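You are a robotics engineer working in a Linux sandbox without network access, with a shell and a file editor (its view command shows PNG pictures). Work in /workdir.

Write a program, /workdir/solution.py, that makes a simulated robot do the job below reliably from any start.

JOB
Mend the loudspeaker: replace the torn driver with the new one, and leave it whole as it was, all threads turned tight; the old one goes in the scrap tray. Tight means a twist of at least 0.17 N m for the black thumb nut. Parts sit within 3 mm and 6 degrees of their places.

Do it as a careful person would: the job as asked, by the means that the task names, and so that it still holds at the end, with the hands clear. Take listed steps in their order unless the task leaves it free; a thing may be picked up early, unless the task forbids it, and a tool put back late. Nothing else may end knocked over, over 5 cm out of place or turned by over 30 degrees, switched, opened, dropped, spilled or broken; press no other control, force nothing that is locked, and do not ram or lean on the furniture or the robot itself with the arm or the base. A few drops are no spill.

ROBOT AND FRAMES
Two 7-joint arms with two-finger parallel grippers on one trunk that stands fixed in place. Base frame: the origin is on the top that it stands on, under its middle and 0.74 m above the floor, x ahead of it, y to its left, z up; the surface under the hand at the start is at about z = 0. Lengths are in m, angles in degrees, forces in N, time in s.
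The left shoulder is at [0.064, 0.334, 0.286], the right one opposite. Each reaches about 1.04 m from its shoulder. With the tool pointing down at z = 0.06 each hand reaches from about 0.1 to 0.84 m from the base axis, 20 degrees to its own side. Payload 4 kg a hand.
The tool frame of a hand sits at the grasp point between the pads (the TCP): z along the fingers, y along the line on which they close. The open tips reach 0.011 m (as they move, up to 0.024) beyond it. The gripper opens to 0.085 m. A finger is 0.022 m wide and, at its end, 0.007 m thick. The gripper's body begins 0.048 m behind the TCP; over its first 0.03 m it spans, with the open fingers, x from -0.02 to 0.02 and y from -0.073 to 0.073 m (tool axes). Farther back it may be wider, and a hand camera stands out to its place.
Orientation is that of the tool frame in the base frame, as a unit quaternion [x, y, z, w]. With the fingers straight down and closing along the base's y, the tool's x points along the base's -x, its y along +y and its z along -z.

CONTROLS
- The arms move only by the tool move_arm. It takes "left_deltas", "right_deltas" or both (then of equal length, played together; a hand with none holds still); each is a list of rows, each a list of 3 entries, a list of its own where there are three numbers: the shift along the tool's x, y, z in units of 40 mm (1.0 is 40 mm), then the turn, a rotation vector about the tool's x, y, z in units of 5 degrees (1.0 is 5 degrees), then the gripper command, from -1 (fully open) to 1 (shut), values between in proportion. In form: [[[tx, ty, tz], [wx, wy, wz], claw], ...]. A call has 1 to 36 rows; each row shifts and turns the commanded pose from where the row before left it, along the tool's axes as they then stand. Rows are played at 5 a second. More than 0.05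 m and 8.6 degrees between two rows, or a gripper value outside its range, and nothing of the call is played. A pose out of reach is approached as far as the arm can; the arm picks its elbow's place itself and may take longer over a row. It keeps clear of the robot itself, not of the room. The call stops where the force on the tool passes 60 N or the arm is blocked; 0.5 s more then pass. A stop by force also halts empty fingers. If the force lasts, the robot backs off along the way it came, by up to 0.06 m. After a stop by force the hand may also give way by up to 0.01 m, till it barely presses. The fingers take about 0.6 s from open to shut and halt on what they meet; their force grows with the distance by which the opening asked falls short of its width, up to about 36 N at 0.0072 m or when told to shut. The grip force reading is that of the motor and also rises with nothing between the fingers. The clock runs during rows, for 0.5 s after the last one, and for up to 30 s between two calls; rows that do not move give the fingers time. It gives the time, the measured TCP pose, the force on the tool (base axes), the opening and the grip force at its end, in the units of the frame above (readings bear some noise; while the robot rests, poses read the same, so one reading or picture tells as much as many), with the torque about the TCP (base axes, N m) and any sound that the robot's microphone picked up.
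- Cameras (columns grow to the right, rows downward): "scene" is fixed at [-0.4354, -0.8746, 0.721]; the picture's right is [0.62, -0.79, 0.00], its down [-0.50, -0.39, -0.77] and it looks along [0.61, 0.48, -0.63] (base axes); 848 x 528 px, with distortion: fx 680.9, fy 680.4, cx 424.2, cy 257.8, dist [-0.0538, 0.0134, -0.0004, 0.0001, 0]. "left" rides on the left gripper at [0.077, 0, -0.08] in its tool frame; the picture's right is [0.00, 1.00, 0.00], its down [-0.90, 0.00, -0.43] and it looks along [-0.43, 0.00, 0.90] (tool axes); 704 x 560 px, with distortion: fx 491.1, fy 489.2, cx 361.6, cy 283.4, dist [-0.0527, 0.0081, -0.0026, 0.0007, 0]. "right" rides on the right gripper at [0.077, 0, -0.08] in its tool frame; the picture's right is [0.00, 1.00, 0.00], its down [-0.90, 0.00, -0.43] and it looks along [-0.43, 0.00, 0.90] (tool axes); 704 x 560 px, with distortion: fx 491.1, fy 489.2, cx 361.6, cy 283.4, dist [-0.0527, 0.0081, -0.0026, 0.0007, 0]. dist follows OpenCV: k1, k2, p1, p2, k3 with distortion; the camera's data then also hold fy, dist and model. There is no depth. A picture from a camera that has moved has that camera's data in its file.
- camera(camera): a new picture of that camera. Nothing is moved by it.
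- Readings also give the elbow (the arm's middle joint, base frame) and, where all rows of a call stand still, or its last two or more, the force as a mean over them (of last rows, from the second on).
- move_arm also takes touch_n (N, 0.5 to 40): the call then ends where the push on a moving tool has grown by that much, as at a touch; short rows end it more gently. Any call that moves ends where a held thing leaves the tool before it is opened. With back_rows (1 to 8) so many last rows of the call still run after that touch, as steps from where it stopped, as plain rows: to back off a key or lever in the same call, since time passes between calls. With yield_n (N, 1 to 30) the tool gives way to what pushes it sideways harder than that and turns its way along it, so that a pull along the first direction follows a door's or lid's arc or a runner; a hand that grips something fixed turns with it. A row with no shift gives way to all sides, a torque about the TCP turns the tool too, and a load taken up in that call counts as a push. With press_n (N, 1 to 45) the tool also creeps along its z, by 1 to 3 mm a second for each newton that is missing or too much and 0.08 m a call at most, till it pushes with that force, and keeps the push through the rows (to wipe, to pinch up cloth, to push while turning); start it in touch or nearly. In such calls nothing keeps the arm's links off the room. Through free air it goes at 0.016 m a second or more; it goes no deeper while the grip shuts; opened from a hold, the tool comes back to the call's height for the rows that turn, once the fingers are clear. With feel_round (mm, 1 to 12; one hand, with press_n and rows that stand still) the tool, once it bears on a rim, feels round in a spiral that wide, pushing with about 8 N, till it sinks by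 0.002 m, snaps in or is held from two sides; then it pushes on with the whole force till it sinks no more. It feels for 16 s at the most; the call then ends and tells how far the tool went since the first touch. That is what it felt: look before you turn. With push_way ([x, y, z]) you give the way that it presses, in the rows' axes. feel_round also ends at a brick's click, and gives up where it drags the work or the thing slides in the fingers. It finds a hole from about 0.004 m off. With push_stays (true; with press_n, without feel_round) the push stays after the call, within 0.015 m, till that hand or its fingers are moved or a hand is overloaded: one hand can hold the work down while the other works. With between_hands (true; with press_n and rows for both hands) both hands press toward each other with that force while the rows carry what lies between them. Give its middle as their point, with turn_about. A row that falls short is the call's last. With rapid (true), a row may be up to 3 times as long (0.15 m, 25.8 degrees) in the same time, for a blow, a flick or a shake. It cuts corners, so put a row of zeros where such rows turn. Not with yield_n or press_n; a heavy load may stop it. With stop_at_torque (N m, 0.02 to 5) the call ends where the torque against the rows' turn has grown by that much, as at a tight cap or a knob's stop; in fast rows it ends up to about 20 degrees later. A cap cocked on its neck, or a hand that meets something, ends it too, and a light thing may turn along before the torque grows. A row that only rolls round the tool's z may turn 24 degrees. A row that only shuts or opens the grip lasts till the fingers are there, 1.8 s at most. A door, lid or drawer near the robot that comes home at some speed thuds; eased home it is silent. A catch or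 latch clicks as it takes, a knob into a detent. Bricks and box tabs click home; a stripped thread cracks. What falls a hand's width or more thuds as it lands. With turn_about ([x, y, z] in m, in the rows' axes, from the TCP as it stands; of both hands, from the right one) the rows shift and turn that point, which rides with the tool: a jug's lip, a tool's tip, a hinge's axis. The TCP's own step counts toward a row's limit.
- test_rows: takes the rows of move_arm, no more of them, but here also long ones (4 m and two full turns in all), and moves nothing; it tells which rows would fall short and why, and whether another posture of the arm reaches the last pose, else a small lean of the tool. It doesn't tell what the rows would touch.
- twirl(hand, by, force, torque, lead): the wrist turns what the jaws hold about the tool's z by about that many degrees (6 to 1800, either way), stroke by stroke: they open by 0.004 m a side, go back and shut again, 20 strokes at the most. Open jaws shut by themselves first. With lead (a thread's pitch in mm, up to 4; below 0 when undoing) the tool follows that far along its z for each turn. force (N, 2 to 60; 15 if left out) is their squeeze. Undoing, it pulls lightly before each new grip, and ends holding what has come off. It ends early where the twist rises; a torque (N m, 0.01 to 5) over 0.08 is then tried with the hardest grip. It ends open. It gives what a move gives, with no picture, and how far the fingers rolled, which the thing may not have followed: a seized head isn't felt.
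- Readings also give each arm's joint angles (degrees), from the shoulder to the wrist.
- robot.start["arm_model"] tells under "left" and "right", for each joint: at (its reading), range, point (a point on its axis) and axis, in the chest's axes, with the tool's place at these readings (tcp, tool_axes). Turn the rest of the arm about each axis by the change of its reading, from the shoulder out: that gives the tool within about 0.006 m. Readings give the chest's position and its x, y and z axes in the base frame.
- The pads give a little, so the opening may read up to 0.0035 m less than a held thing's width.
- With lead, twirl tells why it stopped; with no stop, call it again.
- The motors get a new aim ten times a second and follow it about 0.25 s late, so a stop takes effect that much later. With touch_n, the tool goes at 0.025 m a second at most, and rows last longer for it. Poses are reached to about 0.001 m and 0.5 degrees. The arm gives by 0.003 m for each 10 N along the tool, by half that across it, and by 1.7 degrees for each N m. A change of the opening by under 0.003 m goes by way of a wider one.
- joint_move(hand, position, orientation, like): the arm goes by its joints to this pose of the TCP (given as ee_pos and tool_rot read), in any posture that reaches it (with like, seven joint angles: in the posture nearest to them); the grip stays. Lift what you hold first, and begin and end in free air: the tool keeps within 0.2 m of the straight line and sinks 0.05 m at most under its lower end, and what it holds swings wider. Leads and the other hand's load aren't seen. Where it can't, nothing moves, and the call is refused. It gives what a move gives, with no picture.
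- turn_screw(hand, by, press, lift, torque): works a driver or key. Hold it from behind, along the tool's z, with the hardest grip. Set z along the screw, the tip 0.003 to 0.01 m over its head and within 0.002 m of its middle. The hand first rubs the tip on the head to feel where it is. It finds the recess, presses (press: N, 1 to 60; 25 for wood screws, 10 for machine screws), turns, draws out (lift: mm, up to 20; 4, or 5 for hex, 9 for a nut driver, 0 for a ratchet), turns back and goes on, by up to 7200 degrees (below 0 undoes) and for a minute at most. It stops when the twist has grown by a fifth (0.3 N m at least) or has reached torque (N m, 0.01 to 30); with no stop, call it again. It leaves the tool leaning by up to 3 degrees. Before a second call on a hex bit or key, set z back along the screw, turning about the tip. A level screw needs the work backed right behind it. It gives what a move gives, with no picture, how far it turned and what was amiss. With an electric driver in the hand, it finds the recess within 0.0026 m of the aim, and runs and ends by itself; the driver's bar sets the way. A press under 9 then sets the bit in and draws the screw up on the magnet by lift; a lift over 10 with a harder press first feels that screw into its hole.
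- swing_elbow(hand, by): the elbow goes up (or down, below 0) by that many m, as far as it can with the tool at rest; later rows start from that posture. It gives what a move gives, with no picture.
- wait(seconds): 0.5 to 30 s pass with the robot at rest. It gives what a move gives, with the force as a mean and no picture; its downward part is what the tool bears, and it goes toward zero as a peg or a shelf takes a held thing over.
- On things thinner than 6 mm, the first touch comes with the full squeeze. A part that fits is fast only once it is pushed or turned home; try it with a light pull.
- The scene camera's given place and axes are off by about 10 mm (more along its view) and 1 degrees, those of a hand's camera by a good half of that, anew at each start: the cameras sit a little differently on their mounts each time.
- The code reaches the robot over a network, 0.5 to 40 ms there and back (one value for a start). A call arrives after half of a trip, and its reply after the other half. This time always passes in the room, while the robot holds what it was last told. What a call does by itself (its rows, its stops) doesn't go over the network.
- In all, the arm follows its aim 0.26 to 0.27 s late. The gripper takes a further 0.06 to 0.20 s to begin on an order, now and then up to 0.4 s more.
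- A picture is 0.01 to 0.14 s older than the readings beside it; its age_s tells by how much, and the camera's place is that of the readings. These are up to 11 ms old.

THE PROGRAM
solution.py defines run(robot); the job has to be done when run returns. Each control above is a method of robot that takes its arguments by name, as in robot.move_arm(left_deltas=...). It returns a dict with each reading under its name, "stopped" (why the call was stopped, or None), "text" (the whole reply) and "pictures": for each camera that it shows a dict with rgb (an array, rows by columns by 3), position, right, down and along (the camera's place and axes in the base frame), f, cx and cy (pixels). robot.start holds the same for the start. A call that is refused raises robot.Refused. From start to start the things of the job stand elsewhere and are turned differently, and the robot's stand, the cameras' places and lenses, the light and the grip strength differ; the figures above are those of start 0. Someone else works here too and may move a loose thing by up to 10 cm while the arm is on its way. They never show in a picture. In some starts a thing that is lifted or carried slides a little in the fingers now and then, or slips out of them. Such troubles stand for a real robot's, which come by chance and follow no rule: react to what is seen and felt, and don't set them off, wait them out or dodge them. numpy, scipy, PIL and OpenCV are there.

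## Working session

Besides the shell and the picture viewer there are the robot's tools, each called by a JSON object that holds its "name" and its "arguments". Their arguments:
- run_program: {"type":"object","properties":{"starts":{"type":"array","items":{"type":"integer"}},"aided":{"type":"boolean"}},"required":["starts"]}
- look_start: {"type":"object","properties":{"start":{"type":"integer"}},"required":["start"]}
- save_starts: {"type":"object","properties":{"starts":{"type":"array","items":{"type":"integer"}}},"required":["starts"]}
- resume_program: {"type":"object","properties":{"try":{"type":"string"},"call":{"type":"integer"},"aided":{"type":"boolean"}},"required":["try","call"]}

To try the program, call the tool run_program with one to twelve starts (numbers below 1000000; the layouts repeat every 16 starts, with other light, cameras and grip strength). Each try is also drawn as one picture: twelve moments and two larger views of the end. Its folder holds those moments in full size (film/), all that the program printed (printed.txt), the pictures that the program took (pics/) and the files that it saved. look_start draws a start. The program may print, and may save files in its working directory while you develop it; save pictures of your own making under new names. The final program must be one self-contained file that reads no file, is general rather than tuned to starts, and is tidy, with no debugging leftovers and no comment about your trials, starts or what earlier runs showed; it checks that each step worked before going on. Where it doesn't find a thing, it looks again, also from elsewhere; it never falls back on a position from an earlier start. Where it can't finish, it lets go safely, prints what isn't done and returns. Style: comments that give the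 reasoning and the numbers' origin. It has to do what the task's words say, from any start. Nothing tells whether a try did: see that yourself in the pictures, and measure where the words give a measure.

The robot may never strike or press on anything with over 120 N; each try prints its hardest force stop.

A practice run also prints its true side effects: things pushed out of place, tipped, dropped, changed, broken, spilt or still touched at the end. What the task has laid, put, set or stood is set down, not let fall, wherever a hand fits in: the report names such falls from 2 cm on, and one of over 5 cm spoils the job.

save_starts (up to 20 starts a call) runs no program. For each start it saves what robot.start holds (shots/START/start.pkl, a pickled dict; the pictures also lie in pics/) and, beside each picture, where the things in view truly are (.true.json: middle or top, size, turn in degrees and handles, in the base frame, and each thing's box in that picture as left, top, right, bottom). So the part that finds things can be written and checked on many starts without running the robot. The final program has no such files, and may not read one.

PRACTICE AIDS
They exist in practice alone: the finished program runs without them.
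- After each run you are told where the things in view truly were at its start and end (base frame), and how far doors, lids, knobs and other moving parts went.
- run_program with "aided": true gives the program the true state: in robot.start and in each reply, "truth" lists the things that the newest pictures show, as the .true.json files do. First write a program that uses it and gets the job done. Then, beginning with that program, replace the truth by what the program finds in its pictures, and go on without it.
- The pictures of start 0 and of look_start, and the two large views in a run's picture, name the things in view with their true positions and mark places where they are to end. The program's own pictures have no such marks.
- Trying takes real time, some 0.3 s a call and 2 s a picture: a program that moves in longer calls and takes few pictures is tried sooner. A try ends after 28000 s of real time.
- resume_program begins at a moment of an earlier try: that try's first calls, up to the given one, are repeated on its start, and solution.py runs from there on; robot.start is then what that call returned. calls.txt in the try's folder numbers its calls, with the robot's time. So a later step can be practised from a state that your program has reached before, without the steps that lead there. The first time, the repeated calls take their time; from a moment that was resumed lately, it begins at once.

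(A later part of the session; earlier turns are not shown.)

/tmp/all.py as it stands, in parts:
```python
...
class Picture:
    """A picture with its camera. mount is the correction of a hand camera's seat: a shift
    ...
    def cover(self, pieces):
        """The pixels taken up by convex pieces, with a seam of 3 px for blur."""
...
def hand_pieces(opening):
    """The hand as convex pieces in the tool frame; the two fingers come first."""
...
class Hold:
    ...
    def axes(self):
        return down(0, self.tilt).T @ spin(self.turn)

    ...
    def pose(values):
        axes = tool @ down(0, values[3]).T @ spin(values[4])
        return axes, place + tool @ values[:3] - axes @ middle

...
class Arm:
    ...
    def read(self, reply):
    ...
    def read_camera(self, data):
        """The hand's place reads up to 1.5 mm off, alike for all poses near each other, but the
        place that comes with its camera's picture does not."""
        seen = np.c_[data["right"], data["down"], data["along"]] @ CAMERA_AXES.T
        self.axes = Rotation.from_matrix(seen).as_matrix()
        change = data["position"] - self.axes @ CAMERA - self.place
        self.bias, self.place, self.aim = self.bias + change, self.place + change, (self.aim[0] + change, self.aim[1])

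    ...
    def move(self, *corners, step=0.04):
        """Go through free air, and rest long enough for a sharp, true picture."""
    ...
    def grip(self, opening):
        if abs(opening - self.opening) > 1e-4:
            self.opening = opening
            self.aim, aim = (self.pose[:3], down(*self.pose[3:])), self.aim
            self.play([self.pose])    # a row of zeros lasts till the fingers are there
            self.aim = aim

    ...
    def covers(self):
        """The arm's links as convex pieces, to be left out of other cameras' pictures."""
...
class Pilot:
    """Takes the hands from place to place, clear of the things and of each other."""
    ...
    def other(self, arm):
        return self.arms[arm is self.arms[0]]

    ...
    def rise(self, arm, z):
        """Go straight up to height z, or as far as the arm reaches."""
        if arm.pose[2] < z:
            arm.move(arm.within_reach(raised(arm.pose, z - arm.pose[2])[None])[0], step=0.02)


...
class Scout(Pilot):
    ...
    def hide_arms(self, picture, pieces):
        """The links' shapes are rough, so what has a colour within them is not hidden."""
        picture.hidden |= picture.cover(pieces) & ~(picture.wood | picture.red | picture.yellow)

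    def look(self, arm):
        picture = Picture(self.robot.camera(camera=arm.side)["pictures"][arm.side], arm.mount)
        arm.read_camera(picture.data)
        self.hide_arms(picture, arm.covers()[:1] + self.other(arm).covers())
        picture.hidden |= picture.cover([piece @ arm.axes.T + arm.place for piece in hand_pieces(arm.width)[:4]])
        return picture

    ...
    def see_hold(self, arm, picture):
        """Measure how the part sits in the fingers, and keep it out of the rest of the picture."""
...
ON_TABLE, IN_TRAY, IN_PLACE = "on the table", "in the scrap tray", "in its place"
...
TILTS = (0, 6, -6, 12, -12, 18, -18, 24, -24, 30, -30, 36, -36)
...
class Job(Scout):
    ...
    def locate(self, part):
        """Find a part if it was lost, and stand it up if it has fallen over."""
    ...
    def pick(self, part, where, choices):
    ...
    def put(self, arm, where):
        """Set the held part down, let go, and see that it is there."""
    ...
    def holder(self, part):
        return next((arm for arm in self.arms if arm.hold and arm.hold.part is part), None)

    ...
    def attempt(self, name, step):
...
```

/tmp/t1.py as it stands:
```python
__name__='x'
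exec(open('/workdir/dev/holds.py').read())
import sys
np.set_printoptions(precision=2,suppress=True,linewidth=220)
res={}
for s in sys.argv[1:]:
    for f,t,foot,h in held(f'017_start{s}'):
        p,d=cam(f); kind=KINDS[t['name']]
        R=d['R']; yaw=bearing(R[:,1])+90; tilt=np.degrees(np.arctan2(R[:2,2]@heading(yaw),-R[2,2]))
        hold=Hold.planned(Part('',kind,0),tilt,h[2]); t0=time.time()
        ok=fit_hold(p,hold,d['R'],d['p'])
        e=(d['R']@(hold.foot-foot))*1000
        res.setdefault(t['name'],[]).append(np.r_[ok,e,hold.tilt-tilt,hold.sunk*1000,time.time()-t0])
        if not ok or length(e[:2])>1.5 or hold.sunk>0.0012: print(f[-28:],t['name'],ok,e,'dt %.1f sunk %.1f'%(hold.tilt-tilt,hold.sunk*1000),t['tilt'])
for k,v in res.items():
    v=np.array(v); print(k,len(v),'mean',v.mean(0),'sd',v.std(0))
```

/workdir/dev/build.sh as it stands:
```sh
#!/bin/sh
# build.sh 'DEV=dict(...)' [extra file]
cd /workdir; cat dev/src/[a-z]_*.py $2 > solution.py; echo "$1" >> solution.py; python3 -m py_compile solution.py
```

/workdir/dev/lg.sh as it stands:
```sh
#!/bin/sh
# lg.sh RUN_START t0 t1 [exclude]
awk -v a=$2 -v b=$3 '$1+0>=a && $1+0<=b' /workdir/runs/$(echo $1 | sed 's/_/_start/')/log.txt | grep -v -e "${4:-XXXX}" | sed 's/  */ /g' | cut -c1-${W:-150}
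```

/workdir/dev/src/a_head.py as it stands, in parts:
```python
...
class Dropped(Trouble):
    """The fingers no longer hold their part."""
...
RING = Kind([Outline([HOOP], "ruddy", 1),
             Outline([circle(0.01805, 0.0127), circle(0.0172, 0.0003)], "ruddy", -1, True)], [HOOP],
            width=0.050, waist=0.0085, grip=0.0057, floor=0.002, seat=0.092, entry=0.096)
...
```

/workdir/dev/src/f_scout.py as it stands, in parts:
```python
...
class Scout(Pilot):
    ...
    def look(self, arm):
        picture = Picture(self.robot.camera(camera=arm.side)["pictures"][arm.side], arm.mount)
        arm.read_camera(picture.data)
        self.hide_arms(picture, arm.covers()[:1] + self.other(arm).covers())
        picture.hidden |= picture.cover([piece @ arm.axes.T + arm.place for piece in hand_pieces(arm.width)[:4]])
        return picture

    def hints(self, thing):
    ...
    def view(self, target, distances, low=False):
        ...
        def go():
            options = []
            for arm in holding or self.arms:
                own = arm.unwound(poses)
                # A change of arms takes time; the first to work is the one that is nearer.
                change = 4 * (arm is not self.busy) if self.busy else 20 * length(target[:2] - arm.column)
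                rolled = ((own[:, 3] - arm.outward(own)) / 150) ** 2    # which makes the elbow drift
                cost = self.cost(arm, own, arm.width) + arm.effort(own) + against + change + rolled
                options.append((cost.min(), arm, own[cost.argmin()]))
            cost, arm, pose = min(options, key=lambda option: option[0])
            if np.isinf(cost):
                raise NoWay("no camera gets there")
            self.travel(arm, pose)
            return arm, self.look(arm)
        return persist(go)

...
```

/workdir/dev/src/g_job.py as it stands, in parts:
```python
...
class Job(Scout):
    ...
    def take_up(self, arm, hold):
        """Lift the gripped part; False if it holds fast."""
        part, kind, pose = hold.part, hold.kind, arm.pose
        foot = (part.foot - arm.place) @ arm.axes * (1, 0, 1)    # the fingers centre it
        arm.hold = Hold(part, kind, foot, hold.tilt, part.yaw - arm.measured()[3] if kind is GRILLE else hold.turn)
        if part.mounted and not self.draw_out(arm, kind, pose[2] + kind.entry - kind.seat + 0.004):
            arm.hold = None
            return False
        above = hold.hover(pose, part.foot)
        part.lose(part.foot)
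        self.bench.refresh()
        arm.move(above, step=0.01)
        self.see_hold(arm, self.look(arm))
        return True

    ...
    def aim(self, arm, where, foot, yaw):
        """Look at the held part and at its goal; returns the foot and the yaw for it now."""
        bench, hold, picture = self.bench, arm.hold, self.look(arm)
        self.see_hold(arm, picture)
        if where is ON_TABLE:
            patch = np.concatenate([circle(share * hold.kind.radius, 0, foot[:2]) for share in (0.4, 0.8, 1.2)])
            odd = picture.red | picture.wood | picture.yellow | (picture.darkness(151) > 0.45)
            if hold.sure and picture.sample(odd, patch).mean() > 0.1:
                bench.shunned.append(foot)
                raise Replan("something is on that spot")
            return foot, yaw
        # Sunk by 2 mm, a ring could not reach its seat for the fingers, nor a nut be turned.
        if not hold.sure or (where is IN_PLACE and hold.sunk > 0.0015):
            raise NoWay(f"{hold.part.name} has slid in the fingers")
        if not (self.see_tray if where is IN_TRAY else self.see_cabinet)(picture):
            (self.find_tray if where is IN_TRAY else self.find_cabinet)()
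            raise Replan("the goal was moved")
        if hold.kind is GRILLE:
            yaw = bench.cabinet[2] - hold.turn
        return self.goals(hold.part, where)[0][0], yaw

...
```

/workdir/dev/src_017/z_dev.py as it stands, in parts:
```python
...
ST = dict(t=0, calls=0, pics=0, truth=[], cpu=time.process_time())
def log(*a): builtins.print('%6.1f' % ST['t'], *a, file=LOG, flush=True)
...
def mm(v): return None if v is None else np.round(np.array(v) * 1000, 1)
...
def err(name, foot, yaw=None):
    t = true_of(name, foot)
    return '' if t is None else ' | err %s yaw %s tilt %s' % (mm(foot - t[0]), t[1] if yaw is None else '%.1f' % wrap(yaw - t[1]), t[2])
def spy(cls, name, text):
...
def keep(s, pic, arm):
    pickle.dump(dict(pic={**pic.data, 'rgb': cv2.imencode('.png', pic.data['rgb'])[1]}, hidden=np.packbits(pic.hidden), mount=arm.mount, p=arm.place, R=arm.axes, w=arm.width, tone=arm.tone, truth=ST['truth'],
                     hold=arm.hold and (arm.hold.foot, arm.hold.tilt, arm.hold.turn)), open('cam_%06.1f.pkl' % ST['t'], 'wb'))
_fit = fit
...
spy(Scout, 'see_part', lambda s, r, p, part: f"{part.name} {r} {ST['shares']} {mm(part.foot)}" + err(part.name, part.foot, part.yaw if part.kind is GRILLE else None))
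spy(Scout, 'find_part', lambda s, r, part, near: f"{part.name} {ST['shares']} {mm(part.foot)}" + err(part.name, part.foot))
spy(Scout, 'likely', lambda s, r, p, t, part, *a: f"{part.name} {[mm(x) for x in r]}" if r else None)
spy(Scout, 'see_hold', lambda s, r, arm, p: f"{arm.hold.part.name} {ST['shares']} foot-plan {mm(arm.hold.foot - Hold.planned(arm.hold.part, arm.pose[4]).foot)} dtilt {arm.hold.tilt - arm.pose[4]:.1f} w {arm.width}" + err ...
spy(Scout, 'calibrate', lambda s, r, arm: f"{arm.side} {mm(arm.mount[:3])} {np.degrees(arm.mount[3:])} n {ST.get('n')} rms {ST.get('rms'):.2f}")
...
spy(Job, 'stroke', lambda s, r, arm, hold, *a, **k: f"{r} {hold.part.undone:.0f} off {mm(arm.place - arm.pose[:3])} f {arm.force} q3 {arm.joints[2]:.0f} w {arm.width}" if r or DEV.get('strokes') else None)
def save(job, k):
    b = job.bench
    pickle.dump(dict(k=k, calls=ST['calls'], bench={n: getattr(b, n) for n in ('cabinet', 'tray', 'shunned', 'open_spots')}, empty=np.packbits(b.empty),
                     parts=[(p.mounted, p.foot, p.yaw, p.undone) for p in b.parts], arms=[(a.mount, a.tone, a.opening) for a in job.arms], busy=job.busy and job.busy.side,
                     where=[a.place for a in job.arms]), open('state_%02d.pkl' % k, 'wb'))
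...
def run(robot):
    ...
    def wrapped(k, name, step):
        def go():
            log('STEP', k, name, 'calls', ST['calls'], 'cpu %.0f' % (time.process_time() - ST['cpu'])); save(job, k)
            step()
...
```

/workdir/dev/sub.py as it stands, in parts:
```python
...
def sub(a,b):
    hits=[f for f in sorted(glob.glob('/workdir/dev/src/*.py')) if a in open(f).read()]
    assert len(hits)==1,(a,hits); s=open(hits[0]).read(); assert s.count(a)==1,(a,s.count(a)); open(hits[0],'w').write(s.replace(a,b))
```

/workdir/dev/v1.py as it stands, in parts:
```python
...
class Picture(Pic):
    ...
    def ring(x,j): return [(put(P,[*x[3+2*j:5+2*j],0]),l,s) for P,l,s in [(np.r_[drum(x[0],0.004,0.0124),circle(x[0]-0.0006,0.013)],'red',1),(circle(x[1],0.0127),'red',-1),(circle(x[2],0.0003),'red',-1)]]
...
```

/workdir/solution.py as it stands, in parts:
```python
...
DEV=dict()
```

View /tmp/m.png

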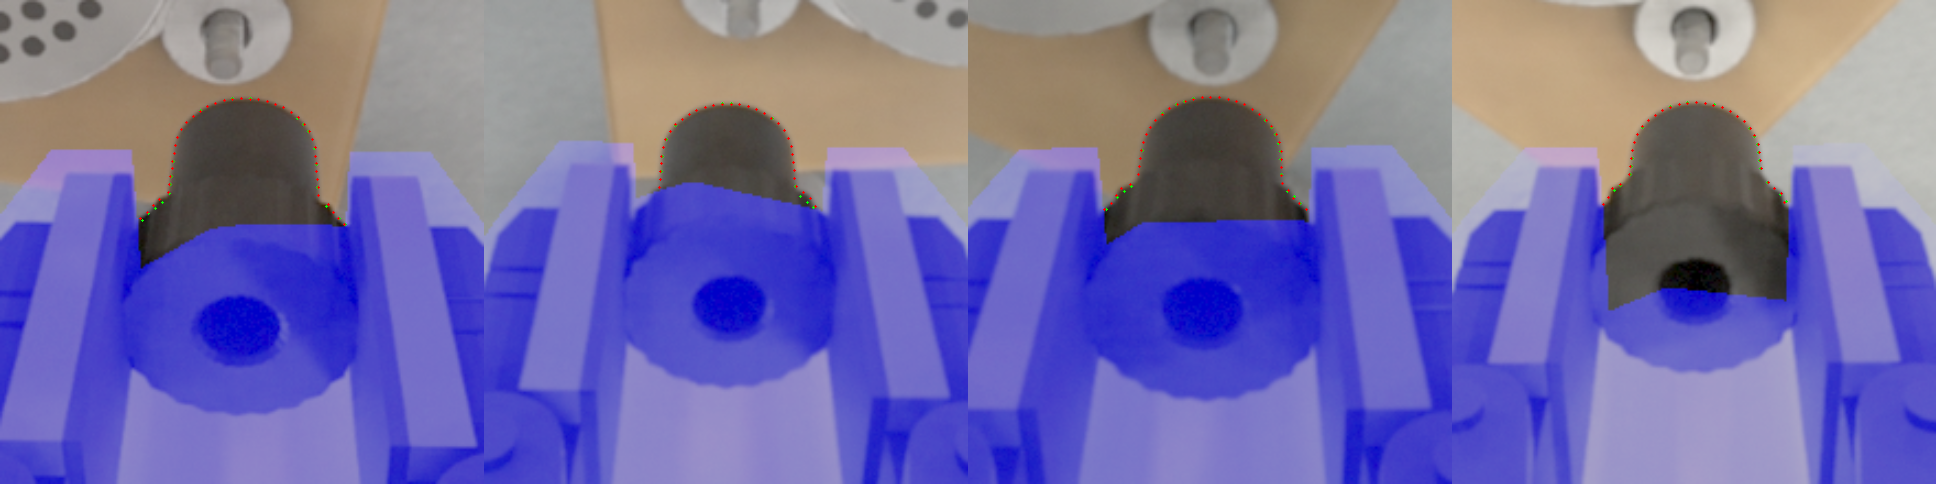

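```bash
cd /workdir && cat dev/sub.py && python3 - <<'E'
exec(open('dev/sub.py').read())
sub('''        picture = Picture(self.robot.camera(camera=arm.side)["pictures"][arm.side], arm.mount)
        arm.read_camera(picture.data)
        self.hide_arms(picture, arm.covers()[:1] + self.other(arm).covers())
        picture.hidden |= picture.cover([piece @ arm.axes.T + arm.place for piece in hand_pieces(arm.width)[:4]])
        return picture
''','''        """A hand camera's picture, with the robot and what the hand holds left out."""
        picture = Picture(self.robot.camera(camera=arm.side)["pictures"][arm.side], arm.mount)
        arm.read_camera(picture.data)
        picture.hidden |= picture.cover([piece @ arm.axes.T + arm.place for piece in hand_pieces(arm.width)[:4]])
        if arm.hold:
            self.see_hold(arm, picture)
        self.hide_arms(picture, arm.covers()[:1] + self.other(arm).covers())
        return picture
''')
sub('''        self.see_hold(arm, self.look(arm))
''','''        self.look(arm)
''')
sub('''        bench, hold, picture = self.bench, arm.hold, self.look(arm)
        self.see_hold(arm, picture)
''','''        bench, hold, picture = self.bench, arm.hold, self.look(arm)
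''')
sub('''        # Sunk by 2 mm, a ring could not reach its seat for the fingers, nor a nut be turned.
        if not hold.sure or (where is IN_PLACE and hold.sunk > 0.0015):''','''        # The finger ends clear what lies under them by 3 mm, but by only 1.7 round the ring.
        if not hold.sure or (where is IN_PLACE and hold.sunk > (0.0015 if hold.kind is RING else 0.0023)):''')
E
sed -i 's/        p,d=cam(f); kind=KINDS\[t\[.name.\]\]/&; p.hidden=p.cover([x@d["R"].T+d["p"] for x in hand_pieces(d["w"])[:4]])/; s/length(e\[:2\])>1.5 or hold.sunk>0.0012/length(e)>2.1/' /tmp/t1.py
(python3 /tmp/t1.py 112 114 118 121 123 > /tmp/a.txt 2>&1 &); python3 /tmp/t1.py 124 131 138 143 117 2>&1 | cut -c1-170; sleep 8; cut -c1-170 /tmp/a.txt
```

```text
import glob
def sub(a,b):
    hits=[f for f in sorted(glob.glob('/workdir/dev/src/*.py')) if a in open(f).read()]
    assert len(hits)==1,(a,hits); s=open(hits[0]).read(); assert s.count(a)==1,(a,s.count(a)); open(hits[0],'w').write(s.replace(a,b))
/017_start138/cam_1181.9.pkl black thumb nut True [2.04 0.42 0.31] dt -0.0 sunk 0.3 1
black thumb nut 69 mean [ 1.    0.25 -0.01 -0.07  0.18  1.03  0.04] sd [0.   0.56 0.64 0.47 0.24 1.02 0.02]
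round grille 22 mean [ 1.    0.73 -0.11 -0.12 -0.06  0.07  0.04] sd [0.   0.63 0.66 0.44 0.13 0.15 0.01]
red spacer ring 30 mean [ 1.    0.32 -0.14  0.23 -0.16  0.29  0.04] sd [0.   0.7  0.71 0.46 0.86 0.34 0.  ]
torn driver 10 mean [ 1.    0.23 -0.29  0.42 -0.24  0.5   0.04] sd [0.   0.39 0.58 0.38 0.48 0.58 0.01]
new driver 12 mean [ 1.   -0.16 -0.1   0.12  0.28  0.08  0.04] sd [0.   0.71 0.62 0.48 0.37 0.14 0.  ]
black thumb nut 62 mean [ 1.   -0.16 -0.1  -0.04  0.23  0.65  0.04] sd [0.   0.5  0.45 0.38 0.31 0.71 0.04]
round grille 22 mean [1.   0.32 0.09 0.31 0.03 0.19 0.04] sd [0.   0.66 0.41 0.36 0.31 0.35 0.01]
red spacer ring 30 mean [ 1.   -0.09  0.06  0.33 -0.06  1.25  0.04] sd [0.   0.67 0.36 0.51 1.06 1.36 0.  ]
torn driver 8 mean [ 1.   -0.11  0.05  0.44 -0.23  0.49  0.04] sd [0.   0.52 0.32 0.25 0.48 0.3  0.  ]
new driver 14 mean [1.   0.11 0.09 0.12 0.52 0.   0.05] sd [0.   0.63 0.5  0.4  0.28 0.   0.01]
```

```bash
cd /workdir && python3 - <<'E'
exec(open('dev/sub.py').read())
sub('''hold=arm.hold and (arm.hold.foot, arm.hold.tilt, arm.hold.turn)),''','''hold=arm.hold and (arm.hold.foot, arm.hold.tilt, arm.hold.turn, arm.hold.part.name, arm.hold.kind.lean)),''')
sub('''spy(Scout, 'find_part', lambda s, r, part, near: f"{part.name} {ST['shares']} {mm(part.foot)}" + err(part.name, part.foot))''',
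'''spy(Scout, 'find_part', lambda s, r, part, near: f"{part.name} lean {part.kind.lean} yaw {part.yaw:.0f} {mm(part.foot)}" + err(part.name, part.foot))
spy(Scout, 'examine', lambda s, r, part, spot: f"{r} {mm(spot)} best {ST.get('fallen')}" + err(part.name, spot))
_ff = fit_fallen
def fit_fallen(*a):
    r = _ff(*a); ST['fallen'] = '%.2f lean %d' % (r[2], r[3].lean); return r''')
sub('''f"{arm.hold.part.name} {ST['shares']} foot-plan''','''f"{arm.hold.part.name} {arm.hold.sure} {ST['shares']} sunk {arm.hold.sunk*1000:.1f} foot-plan''')
sub('''def save(job, k):''','''_drive = Pilot.drive
def drive(s, arm, way, onward=()):
    rng = ST.setdefault('rng', np.random.default_rng(int(s.robot.start['pictures']['scene']['f'] * 1000)))
    key = (ST.get('step'), arm.hold and arm.hold.part.name)
    if arm.hold and DEV.get('drop') and key not in ST.setdefault('dropped', set()):
        ST['dropped'].add(key)
        if rng.random() < DEV['drop']:
            arm.move(*way[:rng.integers(1, len(way))])
            if DEV.get('lift'): s.rise(arm, arm.pose[2] + rng.choice(DEV['lift']))
            log('INJECT DROP', arm.hold.part.name, mm(arm.place + arm.axes @ arm.hold.foot))
            arm.grip(arm.width + 0.012); arm.grip(0)
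            raise Dropped('it left the fingers (injected)')
    return _drive(s, arm, way, onward)
Pilot.drive = drive
def save(job, k):''')
sub('''            log('STEP', k, name,''','''            ST['step'] = k; log('STEP', k, name,''')
E
cat > dev/p4.py <<'E'
def probe(job):
    b = job.bench; choices = [(arm, tilt) for tilt in TILTS for arm in job.arms]
    def shift(part):
        first = [1]
        def go():
            job.locate(part)
            if first or job.holder(part):
                first.clear(); job.put(job.holder(part) or job.pick(part, ON_TABLE, choices), ON_TABLE)
        return go
    for k in range(3):
        ST['step'] = 20 + k; log('ROUND', k)
        if not job.attempt('shift new', shift(b.new)): break
    ST['step'] = 30
    if job.attempt('nut', partial(job.unscrew, b.nuts[0])):
        for k in range(3):
            ST['step'] = 31 + k; log('ROUND', k)
            if not job.attempt('shift nut', shift(b.nuts[0])): break
E
dev/build.sh 'DEV=dict(steps=[0],probe=1,drop=1.0,lift=[0,0.03,0.1])' dev/p4.py
```

```text
(no output)
```

{"name": "run_program", "arguments": {"starts": [2,6,9,10,12,15], "aided": true}}

```text
start 2: the program ran to its end; ended at 2237 s after 989 calls; force stops 3, the hardest at 64 N; side effects: scrap tray was pushed out of place; picture: runs/018_start2/film.png
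truly, at the start (base frame, m): loudspeaker cabinet middle [0.197, -0.237, 0.051], turned -74.0 degrees; new driver middle [0.164, -0.465, 0.019], turned -129.0 degrees; round grille middle [0.212, -0.233, 0.097], turned -74.0 degrees; black thumb nut middle [0.246, -0.223, 0.104], turned -74.0 degrees; black thumb nut middle [0.193, -0.278, 0.104], turned -74.0 degrees; black thumb nut middle [0.172, -0.205, 0.104], turned -74.0 degrees; scrap tray top [0.419, -0.443, 0.004], turned 0.0 degrees; loudspeaker leaflet middle [0.501, -0.176, 0.133], turned -39.0 degrees; scrap tray middle [0.419, -0.443, 0.013], turned 0.0 degrees
truly, at the end (base frame, m): loudspeaker cabinet middle [0.169, -0.298, 0.051], turned -80.0 degrees; new driver middle [0.175, -0.389, 0.019], turned -124.0 degrees; round grille middle [0.184, -0.296, 0.097], turned -80.0 degrees; black thumb nut middle [0.221, -0.385, 0.019], turned -90.0 degrees; black thumb nut middle [0.16, -0.339, 0.104], turned -80.0 degrees; black thumb nut middle [0.148, -0.263, 0.104], turned -80.0 degrees; scrap tray top [0.379, -0.479, 0.004], turned -12.0 degrees; loudspeaker leaflet middle [0.446, -0.213, 0.133], turned -39.0 degrees
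230 Trying to shift new: it left the fingers (injected)
285 Trying to shift new: it left the fingers (injected)
631 Trying to shift new: the left hand touches something
787 Trying to shift new: no arm gets there
856 Trying to shift new: no arm gets there
930 Trying to shift new: no arm gets there
1006 Trying to shift new: no arm gets there
1209 Trying to nut: it left the fingers (injected)
1232 Trying to nut: the left hand touches something
1360 Trying to shift nut: it left the fingers (injected)
1414 Trying to shift nut: stopped in row 17 (left hand): the arm was blocked (upper arm on something outside); the commanded pose is now the measured one
1448 Trying to shift nut: it left the fingers (injected)
1685 Trying to shift nut: it left the fingers
1903 Trying to shift nut: stopped in row 32 (left hand): the force on the tool passed its limit at 64 N (the readings are from after the stop); the commanded pose is now the measured one
1906 Trying to shift nut: it left the fingers
2034 Trying to shift nut: the left hand touches something
2237 Trying to shift nut: stopped in row 12 (left hand): the force on the tool passed its limit at 60 N (the readings are from after the stop); the commanded pose is now the measured one
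2237 The loudspeaker is mended.

start 6: the program ran to its end; ended at 4927 s after 2415 calls; force stops 0; side effects: source nut0 on the floor; picture: runs/018_start6/film.png
truly, at the start (base frame, m): loudspeaker cabinet middle [0.209, -0.282, 0.051], turned -52.0 degrees; new driver middle [0.23, -0.502, 0.019], turned -67.0 degrees; round grille middle [0.221, -0.273, 0.097], turned -52.0 degrees; black thumb nut middle [0.249, -0.251, 0.104], turned -52.0 degrees; black thumb nut middle [0.221, -0.322, 0.104], turned -52.0 degrees; black thumb nut middle [0.173, -0.262, 0.104], turned -52.0 degrees; scrap tray top [0.382, -0.382, 0.004], turned -45.0 degrees; loudspeaker leaflet middle [0.341, -0.016, 0.133], turned -44.0 degrees; scrap tray middle [0.382, -0.382, 0.013], turned -45.0 degrees
truly, at the end (base frame, m): loudspeaker cabinet middle [0.209, -0.282, 0.051], turned -51.0 degrees; new driver middle [0.368, -0.547, 0.022], turned -86.0 degrees; round grille middle [0.221, -0.272, 0.097], turned -51.0 degrees; black thumb nut middle [0.03, -0.672, -0.729], turned 58.0 degrees; black thumb nut middle [0.221, -0.321, 0.104], turned -51.0 degrees; black thumb nut middle [0.174, -0.262, 0.104], turned -51.0 degrees; scrap tray top [0.382, -0.382, 0.004], turned -45.0 degrees; loudspeaker leaflet middle [0.341, -0.016, 0.133], turned -44.0 degrees
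138 Trying to shift new: it left the fingers (injected)
213 Trying to shift new: it left the fingers (injected)
708 Trying to shift new: the new driver is not to be seen
1137 Trying to shift new: the new driver is not to be seen
1552 Trying to shift new: the new driver is not to be seen
1962 Trying to shift new: the new driver is not to be seen
2421 Trying to shift new: the new driver is not to be seen
2675 Trying to nut: it left the fingers (injected)
2851 Trying to nut: the left hand touches something
3129 Trying to nut: stopped in row 15 (left hand): the arm was blocked (upper arm on something outside); the commanded pose is now the measured one
3547 Trying to nut: nut 1 is not to be seen
3667 Trying to shift nut: it left the fingers (injected)
4110 Trying to shift nut: nut 1 is not to be seen
4644 Trying to shift nut: no arm gets there
4644 Trying to shift nut: no arm gets there
4644 Trying to shift nut: no arm gets there
4644 Trying to shift nut: no arm gets there
4644 Trying to shift nut: no arm gets there
4644 Trying to shift nut: no arm gets there
4644 The loudspeaker is mended.

start 9: the program ran to its end; ended at 2250 s after 1095 calls; force stops 2, the hardest at 71 N; side effects: source nut0 is still touched; pressed on wallx- with the arm or base; picture: runs/018_start9/film.png
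truly, at the start (base frame, m): loudspeaker cabinet middle [0.232, -0.284, 0.051], turned -54.0 degrees; new driver middle [0.262, -0.516, 0.019], turned -11.0 degrees; round grille middle [0.245, -0.275, 0.097], turned -54.0 degrees; black thumb nut middle [0.273, -0.254, 0.104], turned -54.0 degrees; black thumb nut middle [0.242, -0.323, 0.104], turned -54.0 degrees; black thumb nut middle [0.197, -0.262, 0.104], turned -54.0 degrees; scrap tray top [0.391, -0.425, 0.004], turned 159.0 degrees; loudspeaker leaflet middle [0.509, -0.19, 0.133], turned -46.0 degrees; scrap tray middle [0.391, -0.425, 0.013], turned 159.0 degrees
truly, at the end (base frame, m): loudspeaker cabinet middle [0.232, -0.283, 0.051], turned -54.0 degrees; new driver middle [0.307, -0.216, 0.021], turned 47.0 degrees; round grille middle [0.245, -0.274, 0.097], turned -54.0 degrees; black thumb nut middle [0.27, -0.193, 0.242], turned 107.0 degrees; black thumb nut middle [0.243, -0.323, 0.104], turned -54.0 degrees; black thumb nut middle [0.198, -0.261, 0.104], turned -54.0 degrees; scrap tray top [0.381, -0.471, 0.004], turned -175.0 degrees; loudspeaker leaflet middle [0.596, -0.316, 0.133], turned -51.0 degrees; scrap tray middle [0.381, -0.471, 0.013], turned -175.0 degrees
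144 Trying to shift new: it left the fingers (injected)
183 Trying to shift new: it left the fingers (injected)
602 Trying to shift new: the new driver is not to be seen
797 Trying to shift new: the right arm fell short
1259 Trying to shift new: the new driver is not to be seen
1464 Trying to shift new: stopped in row 17 (right hand): the force on the tool passed its limit at 71 N (the readings are from after the stop); the commanded pose is now the measured one
1688 Trying to shift new: stopped in row 16 (right hand): the force on the tool passed its limit at 67 N (the readings are from after the stop); the commanded pose is now the measured one
1883 Trying to nut: it left the fingers (injected)
1916 Trying to shift nut: it left the fingers (injected)
1994 Trying to shift nut: it left the fingers (injected)
2067 Trying to shift nut: it left the fingers (injected)
2102 Trying to shift nut: the fingers met something beside nut 1
2125 Trying to shift nut: the fingers met something beside nut 1
2207 Trying to shift nut: the fingers met something beside nut 1
2234 Trying to shift nut: stopped in row 1 (left hand): the arm was blocked (upper arm on something outside); the commanded pose is now the measured one
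2238 Trying to shift nut: stopped in row 1 (left hand): the arm was blocked (upper arm on something outside); the commanded pose is now the measured one
2238 The loudspeaker is mended.
2240 Trying to take the hands away: stopped in row 1 (left hand): the arm was blocked (upper arm on something outside); the commanded pose is now the measured one
2243 Trying to take the hands away: stopped in row 1 (left hand): the arm was blocked (upper arm on something outside); the commanded pose is now the measured one
2246 Trying to take the hands away: stopped in row 1 (left hand): the arm was blocked (upper arm on something outside); the commanded pose is now the measured one
2248 Trying to take the hands away: row 1 steps farther than a row can; nothing moved
2248 Trying to take the hands away: row 1 steps farther than a row can; nothing moved
2248 Trying to take the hands away: row 1 steps farther than a row can; nothing moved

start 10: the program ran to its end; ended at 2833 s after 1389 calls; force stops 0; side effects: none; picture: runs/018_start10/film.png
truly, at the start (base frame, m): loudspeaker cabinet middle [0.218, -0.225, 0.051], turned -103.0 degrees; new driver middle [0.268, -0.506, 0.019], turned 34.0 degrees; round grille middle [0.233, -0.228, 0.097], turned -103.0 degrees; black thumb nut middle [0.267, -0.236, 0.104], turned -103.0 degrees; black thumb nut middle [0.194, -0.258, 0.104], turned -103.0 degrees; black thumb nut middle [0.212, -0.184, 0.104], turned -103.0 degrees; scrap tray top [0.453, -0.452, 0.004], turned -45.0 degrees; loudspeaker leaflet middle [0.499, -0.185, 0.133], turned -45.0 degrees; scrap tray middle [0.453, -0.452, 0.013], turned -45.0 degrees
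truly, at the end (base frame, m): loudspeaker cabinet middle [0.218, -0.225, 0.051], turned -103.0 degrees; new driver middle [0.129, -0.312, 0.021], turned -26.0 degrees; round grille middle [0.234, -0.229, 0.097], turned -103.0 degrees; black thumb nut middle [0.26, -0.501, 0.015], turned -108.0 degrees; black thumb nut middle [0.195, -0.259, 0.104], turned -103.0 degrees; black thumb nut middle [0.212, -0.185, 0.104], turned -103.0 degrees; scrap tray top [0.453, -0.452, 0.004], turned -45.0 degrees; scrap tray middle [0.453, -0.452, 0.013], turned -45.0 degrees; loudspeaker leaflet middle [0.503, -0.174, 0.133], turned -48.0 degrees
214 Trying to shift new: it left the fingers (injected)
602 Trying to shift new: the new driver is not to be seen
940 Trying to shift new: the new driver is not to be seen
1337 Trying to shift new: the new driver is not to be seen
1714 Trying to shift new: the new driver is not to be seen
2064 Trying to shift new: the new driver is not to be seen
2259 Trying to nut: it left the fingers (injected)
2523 Trying to shift nut: it left the fingers (injected)
2603 Trying to shift nut: it left the fingers (injected)
2702 Trying to shift nut: it left the fingers (injected)
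2759 Trying to shift nut: the right arm fell short
2829 The loudspeaker is mended.

start 12: the program ran to its end; ended at 3699 s after 1845 calls; force stops 2, the hardest at 63 N; side effects: none; picture: runs/018_start12/film.png
truly, at the start (base frame, m): loudspeaker cabinet middle [0.239, -0.253, 0.051], turned -41.0 degrees; round grille middle [0.249, -0.241, 0.097], turned -41.0 degrees; black thumb nut middle [0.273, -0.214, 0.104], turned -41.0 degrees; black thumb nut middle [0.258, -0.289, 0.104], turned -41.0 degrees; black thumb nut middle [0.201, -0.239, 0.104], turned -41.0 degrees; scrap tray top [0.382, -0.382, 0.004], turned -45.0 degrees; loudspeaker leaflet middle [0.373, -0.022, 0.133], turned -36.0 degrees; scrap tray middle [0.382, -0.382, 0.013], turned -45.0 degrees
truly, at the end (base frame, m): loudspeaker cabinet middle [0.24, -0.252, 0.051], turned -42.0 degrees; new driver middle [0.271, -0.46, 0.022], turned -40.0 degrees; round grille middle [0.25, -0.24, 0.097], turned -42.0 degrees; black thumb nut middle [0.281, -0.173, 0.015], turned -130.0 degrees; black thumb nut middle [0.258, -0.288, 0.104], turned -42.0 degrees; black thumb nut middle [0.201, -0.238, 0.104], turned -42.0 degrees; scrap tray top [0.382, -0.382, 0.004], turned -45.0 degrees; scrap tray middle [0.382, -0.382, 0.013], turned -45.0 degrees; loudspeaker leaflet middle [0.338, 0.043, 0.133], turned -18.0 degrees
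129 Trying to shift new: it left the fingers (injected)
715 Trying to shift new: the new driver is not to be seen
1079 Trying to shift new: the new driver is not to be seen
1405 Trying to shift new: the new driver is not to be seen
1765 Trying to shift new: the new driver is not to be seen
2071 Trying to shift new: the new driver is not to be seen
2268 Trying to nut: it left the fingers (injected)
2606 Trying to nut: nut 1 is not to be seen
2850 Trying to nut: stopped in row 2 (right hand): the force on the tool passed its limit at 63 N (the readings are from after the stop); the commanded pose is now the measured one
3169 Trying to nut: nut 1 is not to be seen
3347 Trying to nut: stopped in row 17 (right hand): the force on the tool passed its limit at 60 N (the readings are from after the stop); the commanded pose is now the measured one
3699 Trying to nut: stopped in row 3 (left hand): the arm was blocked (upper arm on something outside); the commanded pose is now the measured one
3699 The loudspeaker is mended.

start 15: the program ran to its end; ended at 818 s after 392 calls; force stops 0; side effects: none; picture: runs/018_start15/film.png
truly, at the start (base frame, m): loudspeaker cabinet middle [0.236, -0.25, 0.051], turned -98.0 degrees; new driver middle [0.374, -0.647, 0.019], turned 60.0 degrees; round grille middle [0.251, -0.252, 0.097], turned -98.0 degrees; black thumb nut middle [0.286, -0.257, 0.104], turned -98.0 degrees; black thumb nut middle [0.215, -0.285, 0.104], turned -98.0 degrees; black thumb nut middle [0.226, -0.21, 0.104], turned -98.0 degrees; scrap tray top [0.444, -0.4, 0.004], turned -154.0 degrees; scrap tray middle [0.444, -0.4, 0.013], turned -154.0 degrees; loudspeaker leaflet middle [0.533, -0.177, 0.133], turned -40.0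 degrees
truly, at the end (base frame, m): loudspeaker cabinet middle [0.238, -0.25, 0.051], turned -98.0 degrees; new driver middle [0.44, -0.501, 0.019], turned 75.0 degrees; round grille middle [0.253, -0.252, 0.097], turned -98.0 degrees; black thumb nut middle [0.261, -0.501, 0.015], turned 103.0 degrees; black thumb nut middle [0.218, -0.286, 0.104], turned -98.0 degrees; scrap tray top [0.444, -0.4, 0.004], turned -154.0 degrees; scrap tray middle [0.444, -0.4, 0.013], turned -154.0 degrees; loudspeaker leaflet middle [0.533, -0.177, 0.133], turned -40.0 degrees
176 Trying to shift new: it left the fingers
219 Trying to shift new: it left the fingers (injected)
251 Trying to shift new: it left the fingers (injected)
279 Trying to shift new: no grip brings the new driver on the table
486 Trying to nut: it left the fingers (injected)
525 Trying to shift nut: it left the fingers (injected)
557 Trying to shift nut: it left the fingers (injected)
662 Trying to shift nut: stopped in row 5 (left hand): the arm was blocked (upper arm on something outside); the commanded pose is now the measured one
700 Trying to shift nut: it left the fingers (injected)
814 The loudspeaker is mended.
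```

```bash
cd /workdir && W=175 sh dev/lg.sh 018_15 150 300 'creep\|likely'; echo; W=175 sh dev/lg.sh 018_15 555 665 'creep\|likely'
```

```text
 150.6 drive right (372.1 -600.1 115.5 y-90.0 t25.0) top 0.34 q [-8. 26. 21.] elb 0.05
 150.6 examine True [ 372.1 -646.7 0. ] best None | err [-1.9 0.3 0. ] yaw 60.0 tilt 0
 150.6 find_part the new driver lean 0.0 yaw 0 [ 372.9 -646.9 0. ] | err [-1.1 0.1 0. ] yaw 60.0 tilt 0
 150.6 ROUND 0
 150.6 plan_pick the new driver on the table right (374.6 -645.7 49.3 y35.0 t-6.0) (221.0 -78.2 49.3 y60.0 t-6.0)
 163.1 drive right (374.6 -645.7 84.3 y35.0 t-6.0) top 0.26 q [-42. 36. -1.] elb 0.01
 164.2 see_part the new driver True [1. 1.] [ 372.8 -647.3 0. ] | err [-1.2 -0.3 0. ] yaw 60.0 tilt 0
 174.1 see_hold the new driver True [0.99 1. ] sunk 0.0 foot-plan [-1.7 0.2 0.5] dtilt 0.3 w 0.0496 | err [-1. -0.7 0.2] yaw 60.0 tilt 0
 176.5 STOP stopped in row 8 (right hand): the held thing left the tool; the commanded pose is now the measured one [0.3776, -0.6449, 0.2592] [1.6, 0.1, -0.3] 0.0002
 176.5 PRINT Trying to shift new: it left the fingers
 182.5 drive right (394.2 -649.9 340.4 y-15.0 t12.0) top 0.34 q [-45. 13. 5.] elb 0.00
 189.3 drive right (378.9 -612.9 115.5 y-90.0 t25.0) top 0.34 q [-2. 28. 32.] elb 0.07
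 189.3 examine True [ 378.9 -659.4 0. ] best 1.00 lean 0 | err [-2.1 -1.4 0. ] yaw 49.0 tilt 0
 189.3 find_part the new driver lean 0.0 yaw -0 [ 380.3 -658.1 0. ] | err [-0.7 -0.1 0. ] yaw 49.0 tilt 0
 189.3 ROUND 1
 189.3 plan_pick the new driver on the table right (384.2 -656.7 50.1 y20.0 t-12.0) (222.1 -76.4 50.1 y60.0 t-12.0)
 200.7 drive right (384.2 -656.7 85.1 y20.0 t-12.0) top 0.20 q [-41. 40. -3.] elb 0.02
 201.8 see_part the new driver True [0.98 1. ] [ 379.8 -658.5 0. ] | err [-1.2 -0.5 0. ] yaw 49.0 tilt 0
 211.4 see_hold the new driver True [0.99 1. ] sunk 0.0 foot-plan [-1. 0.2 0.3] dtilt 0.6 w 0.0499 | err [-1.5 -1.2 -0.6] yaw 49.0 tilt 0
 216.6 INJECT DROP the new driver [ 437. -544.3 239.2]
 217.5 SOUND ['thud']
 217.5 text ['heard: thud']
 218.8 PRINT Trying to shift new: it left the fingers (injected)
 224.3 drive right (459.2 -540.9 340.4 y-0.0 t12.0) top 0.34 q [-36. 12. -5.] elb 0.01
 228.7 drive right (408.5 -544.2 123.6 y0.0 t12.0) top 0.34 q [-43. 23. -8.] elb 0.02
 228.7 examine True [ 432.4 -544.2 0. ] best 1.00 lean 0 | err [-6.6 -1.2 0. ] yaw 64.0 tilt 0
 228.7 find_part the new driver lean 0.0 yaw -0 [ 437.6 -543.4 0. ] | err [-1.4 -0.4 0. ] yaw 64.0 tilt 0
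 228.7 ROUND 2
 228.7 plan_pick the new driver on the table right (439.7 -543.4 49.3 y0.0 t-6.0) (221.0 -78.2 49.3 y60.0 t-6.0)
 233.7 drive right (439.7 -543.4 84.3 y0.0 t-6.0) top 0.20 q [-29. 37. -2.] elb 0.01
 234.8 see_part the new driver True [1. 1.] [ 437.2 -543.5 0. ] | err [-1.8 -0.5 0. ] yaw 64.0 tilt 0
 244.7 see_hold the new driver True [0.98 1. ] sunk 0.0 foot-plan [1.4 0.2 1.5] dtilt 0.5 w 0.0498 | err [-1.1 0.1 -0.1] yaw 64.0 tilt 0
 249.1 INJECT DROP the new driver [ 448. -512.6 240.7]
 250.1 SOUND ['thud']
 250.1 text ['heard: thud']
 251.4 PRINT Trying to shift new: it left the fingers (injected)
 255.5 drive right (466.6 -512.2 340.4 y-0.0 t12.0) top 0.34 q [-32. 11. -4.] elb 0.01
 259.9 drive right (410.6 -493.8 123.6 y0.0 t12.0) top 0.34 q [-34. 21. -5.] elb 0.02
 259.9 examine True [ 434.5 -493.8 0. ] best 0.99 lean 180 | err [-5.5 7.2 0. ] yaw 75.0 tilt 0
 259.9 find_part the new driver lean 180 yaw -0 [ 434.3 -502.9 0. ] | err [-5.7 -1.9 0. ] yaw 75.0 tilt 0
 259.9 plan_pick the new driver on the table right (437.8 -508.0 24.5 y-55.0 t-18.0) (287.1 -447.8 38.1 y-120.0 t47.0)
 268.1 drive right (437.8 -508.0 71.5 y-55.0 t-18.0) top 0.20 q [-27. 43. 5.] elb 0.01
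 269.3 see_part the new driver False [0.24] [ 434.3 -502.9 0. ] | err [-5.7 -1.9 0. ] yaw 75.0 tilt 0
 274.3 drive right (447.0 -515.6 340.4 y-45.0 t12.0) top 0.34 q [-16. 8. 8.] elb 0.00
 278.7 drive right (420.6 -476.4 123.6 y-45.0 t12.0) top 0.34 q [-12. 20. 7.] elb 0.01
 278.7 examine True [ 437.4 -493.3 0. ] best 0.92 lean 0 | err [-2.6 7.7 0. ] yaw 75.0 tilt 0
 278.7 find_part the new driver lean 0.0 yaw 0 [ 439.2 -501.4 0. ] | err [-0.8 -0.4 0. ] yaw 75.0 tilt 0
 278.7 replan: the new driver was moved
 278.7 noway: no grip brings the new driver on the table
 278.7 PRINT Trying to shift new: no grip brings the new driver on the table
 281.4 plan_turning nut 1 right tilt 0.0 -78..114 at -6
 285.8 drive right (284.6 -257.2 170.2 y-6.0 t0.0) top 0.20 q [ 7. 3. -11.] elb 0.01
 285.8 stroke_ends [-78. 114.]
 287.1 see_cabinet True [0.98] [ 241.6 -251.1] 261.89 | err [-1.1 -0.2 0. ] yaw -0.1 tilt 0

 555.0 INJECT DROP nut 1 [238. -75.1 136.8]
 555.9 SOUND ['thud']
 555.9 text ['heard: thud']
 557.0 PRINT Trying to shift nut: it left the fingers (injected)
 562.9 drive right (237.4 -55.0 340.4 y90.0 t12.0) top 0.34 q [ 35. -4. -14.] elb 0.01
 567.6 drive right (203.2 -85.1 126.3 y90.0 t0.0) top 0.34 q [ 46. 15. -16.] elb 0.03
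 567.6 examine True [203.2 -83.3 0. ] best 0.85 lean 80 | err [-0.8 1.7 5. ] yaw 45.0 tilt 80
 567.6 find_part nut 1 lean 80 yaw 194 [193.5 -87.7 0. ] | err [-10.5 -2.7 5. ] yaw 45.0 tilt 80
 567.6 plan_pick nut 1 on the table left (182.2 -90.4 28.0 y-166.3 t-30.0) (286.4 -448.9 39.6 y-120.0 t50.0)
 576.6 drive right (259.3 -567.5 330.0 y-50.0 t0.0) top 0.33 q [-14. -1. 35.] elb 0.01
 587.0 drive left (276.6 -275.5 159.5 y90.0 t0.0) top 0.42 q [79. 54. 23.] elb 0.04
 590.5 drive left (209.7 -196.3 229.9 y60.0 t-12.0) top 0.23 q [76. 30. 13.] elb 0.03
 597.9 drive left (212.5 -274.8 163.5 y-30.0 t-12.0) top 0.23 q [70. 59. -6.] elb 0.02
 602.5 drive left (296.2 -242.4 233.8 y-75.0 t0.0) top 0.23 q [ 63. 47. -12.] elb 0.03
 608.5 swing left [ 50. 33. -16. 107. -32. 22. 70.]
 608.5 drive left (219.8 -197.3 140.6 y-105.0 t30.0) top 0.23 q [ 50. 33. -16.] elb 0.05
 613.8 drive left (275.8 -266.4 163.5 y-135.0 t-12.0) top 0.20 q [76. 58. 3.] elb 0.01
 618.2 drive right (413.5 -751.3 330.0 y-50.0 t0.0) top 0.33 q [-33. 36. 38.] elb 0.07
 625.6 drive left (221.9 -302.8 233.8 y-195.0 t0.0) top 0.33 q [ 72. 54. -12.] elb 0.02
 630.3 drive left (283.6 -243.6 159.5 y-225.0 t0.0) top 0.23 q [ 61. 50. -18.] elb 0.05
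 630.3 calibrate left [0.1 4.7 3. ] [-0.122 0.269 0.262] n 492 rms 0.31
 630.3 replan: the arm has been elsewhere meanwhile
 630.3 plan_pick nut 1 on the table left (182.2 -90.4 28.0 y-166.3 t-30.0) (286.4 -448.9 39.6 y-120.0 t50.0)
 638.7 drive left (182.2 -90.4 63.4 y-166.3 t-30.0) top 0.20 q [99. 43. 9.] elb 0.02
 639.8 see_part nut 1 True [0.93] [194.2 -87. 0. ] | err [-9.8 -2. 5. ] yaw 45.0 tilt 80
 651.4 see_hold nut 1 True [0.93] sunk 1.5 foot-plan [-0.4 -0.1 -1.4] dtilt 0.0 w 0.0246 | err [-11. -2.6 5.1] yaw 30.0 tilt 80
 660.7 text ['the left upper arm leant on something, up to 24 N']
 660.7 drive left (225.7 -70.0 74.0 y-120.0 t50.0) top 0.20 q [ 25. 46. -12.] elb 0.05
 660.7 see_hold nut 1 True [0.96] sunk 0.5 foot-plan [-4.2 -0.2 -5.8] dtilt -0.0 w 0.0238 | err [-0.1 1.1 0.4] yaw 74.0 tilt 2
 662.2 STOP stopped in row 5 (left hand): the arm was blocked (upper arm on something outside); the commanded pose is now the measured one [0.2232, -0.0752, 0.0574] [-0.1, 1.0
 662.2 text ['the left upper arm leant on something, up to 61 N', 'hardest press of base, trunk or arm so far: 61 N', 'stops so far: 1']
 662.2 PRINT Trying to shift nut: stopped in row 5 (left hand): the arm was blocked (upper arm on something outside); the commanded pose is now the measured one
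 665.0 text ['the left upper arm leant on something, up to 28 N', 'hardest press of base, trunk or arm so far: 61 N', 'stops so far: 1']
```

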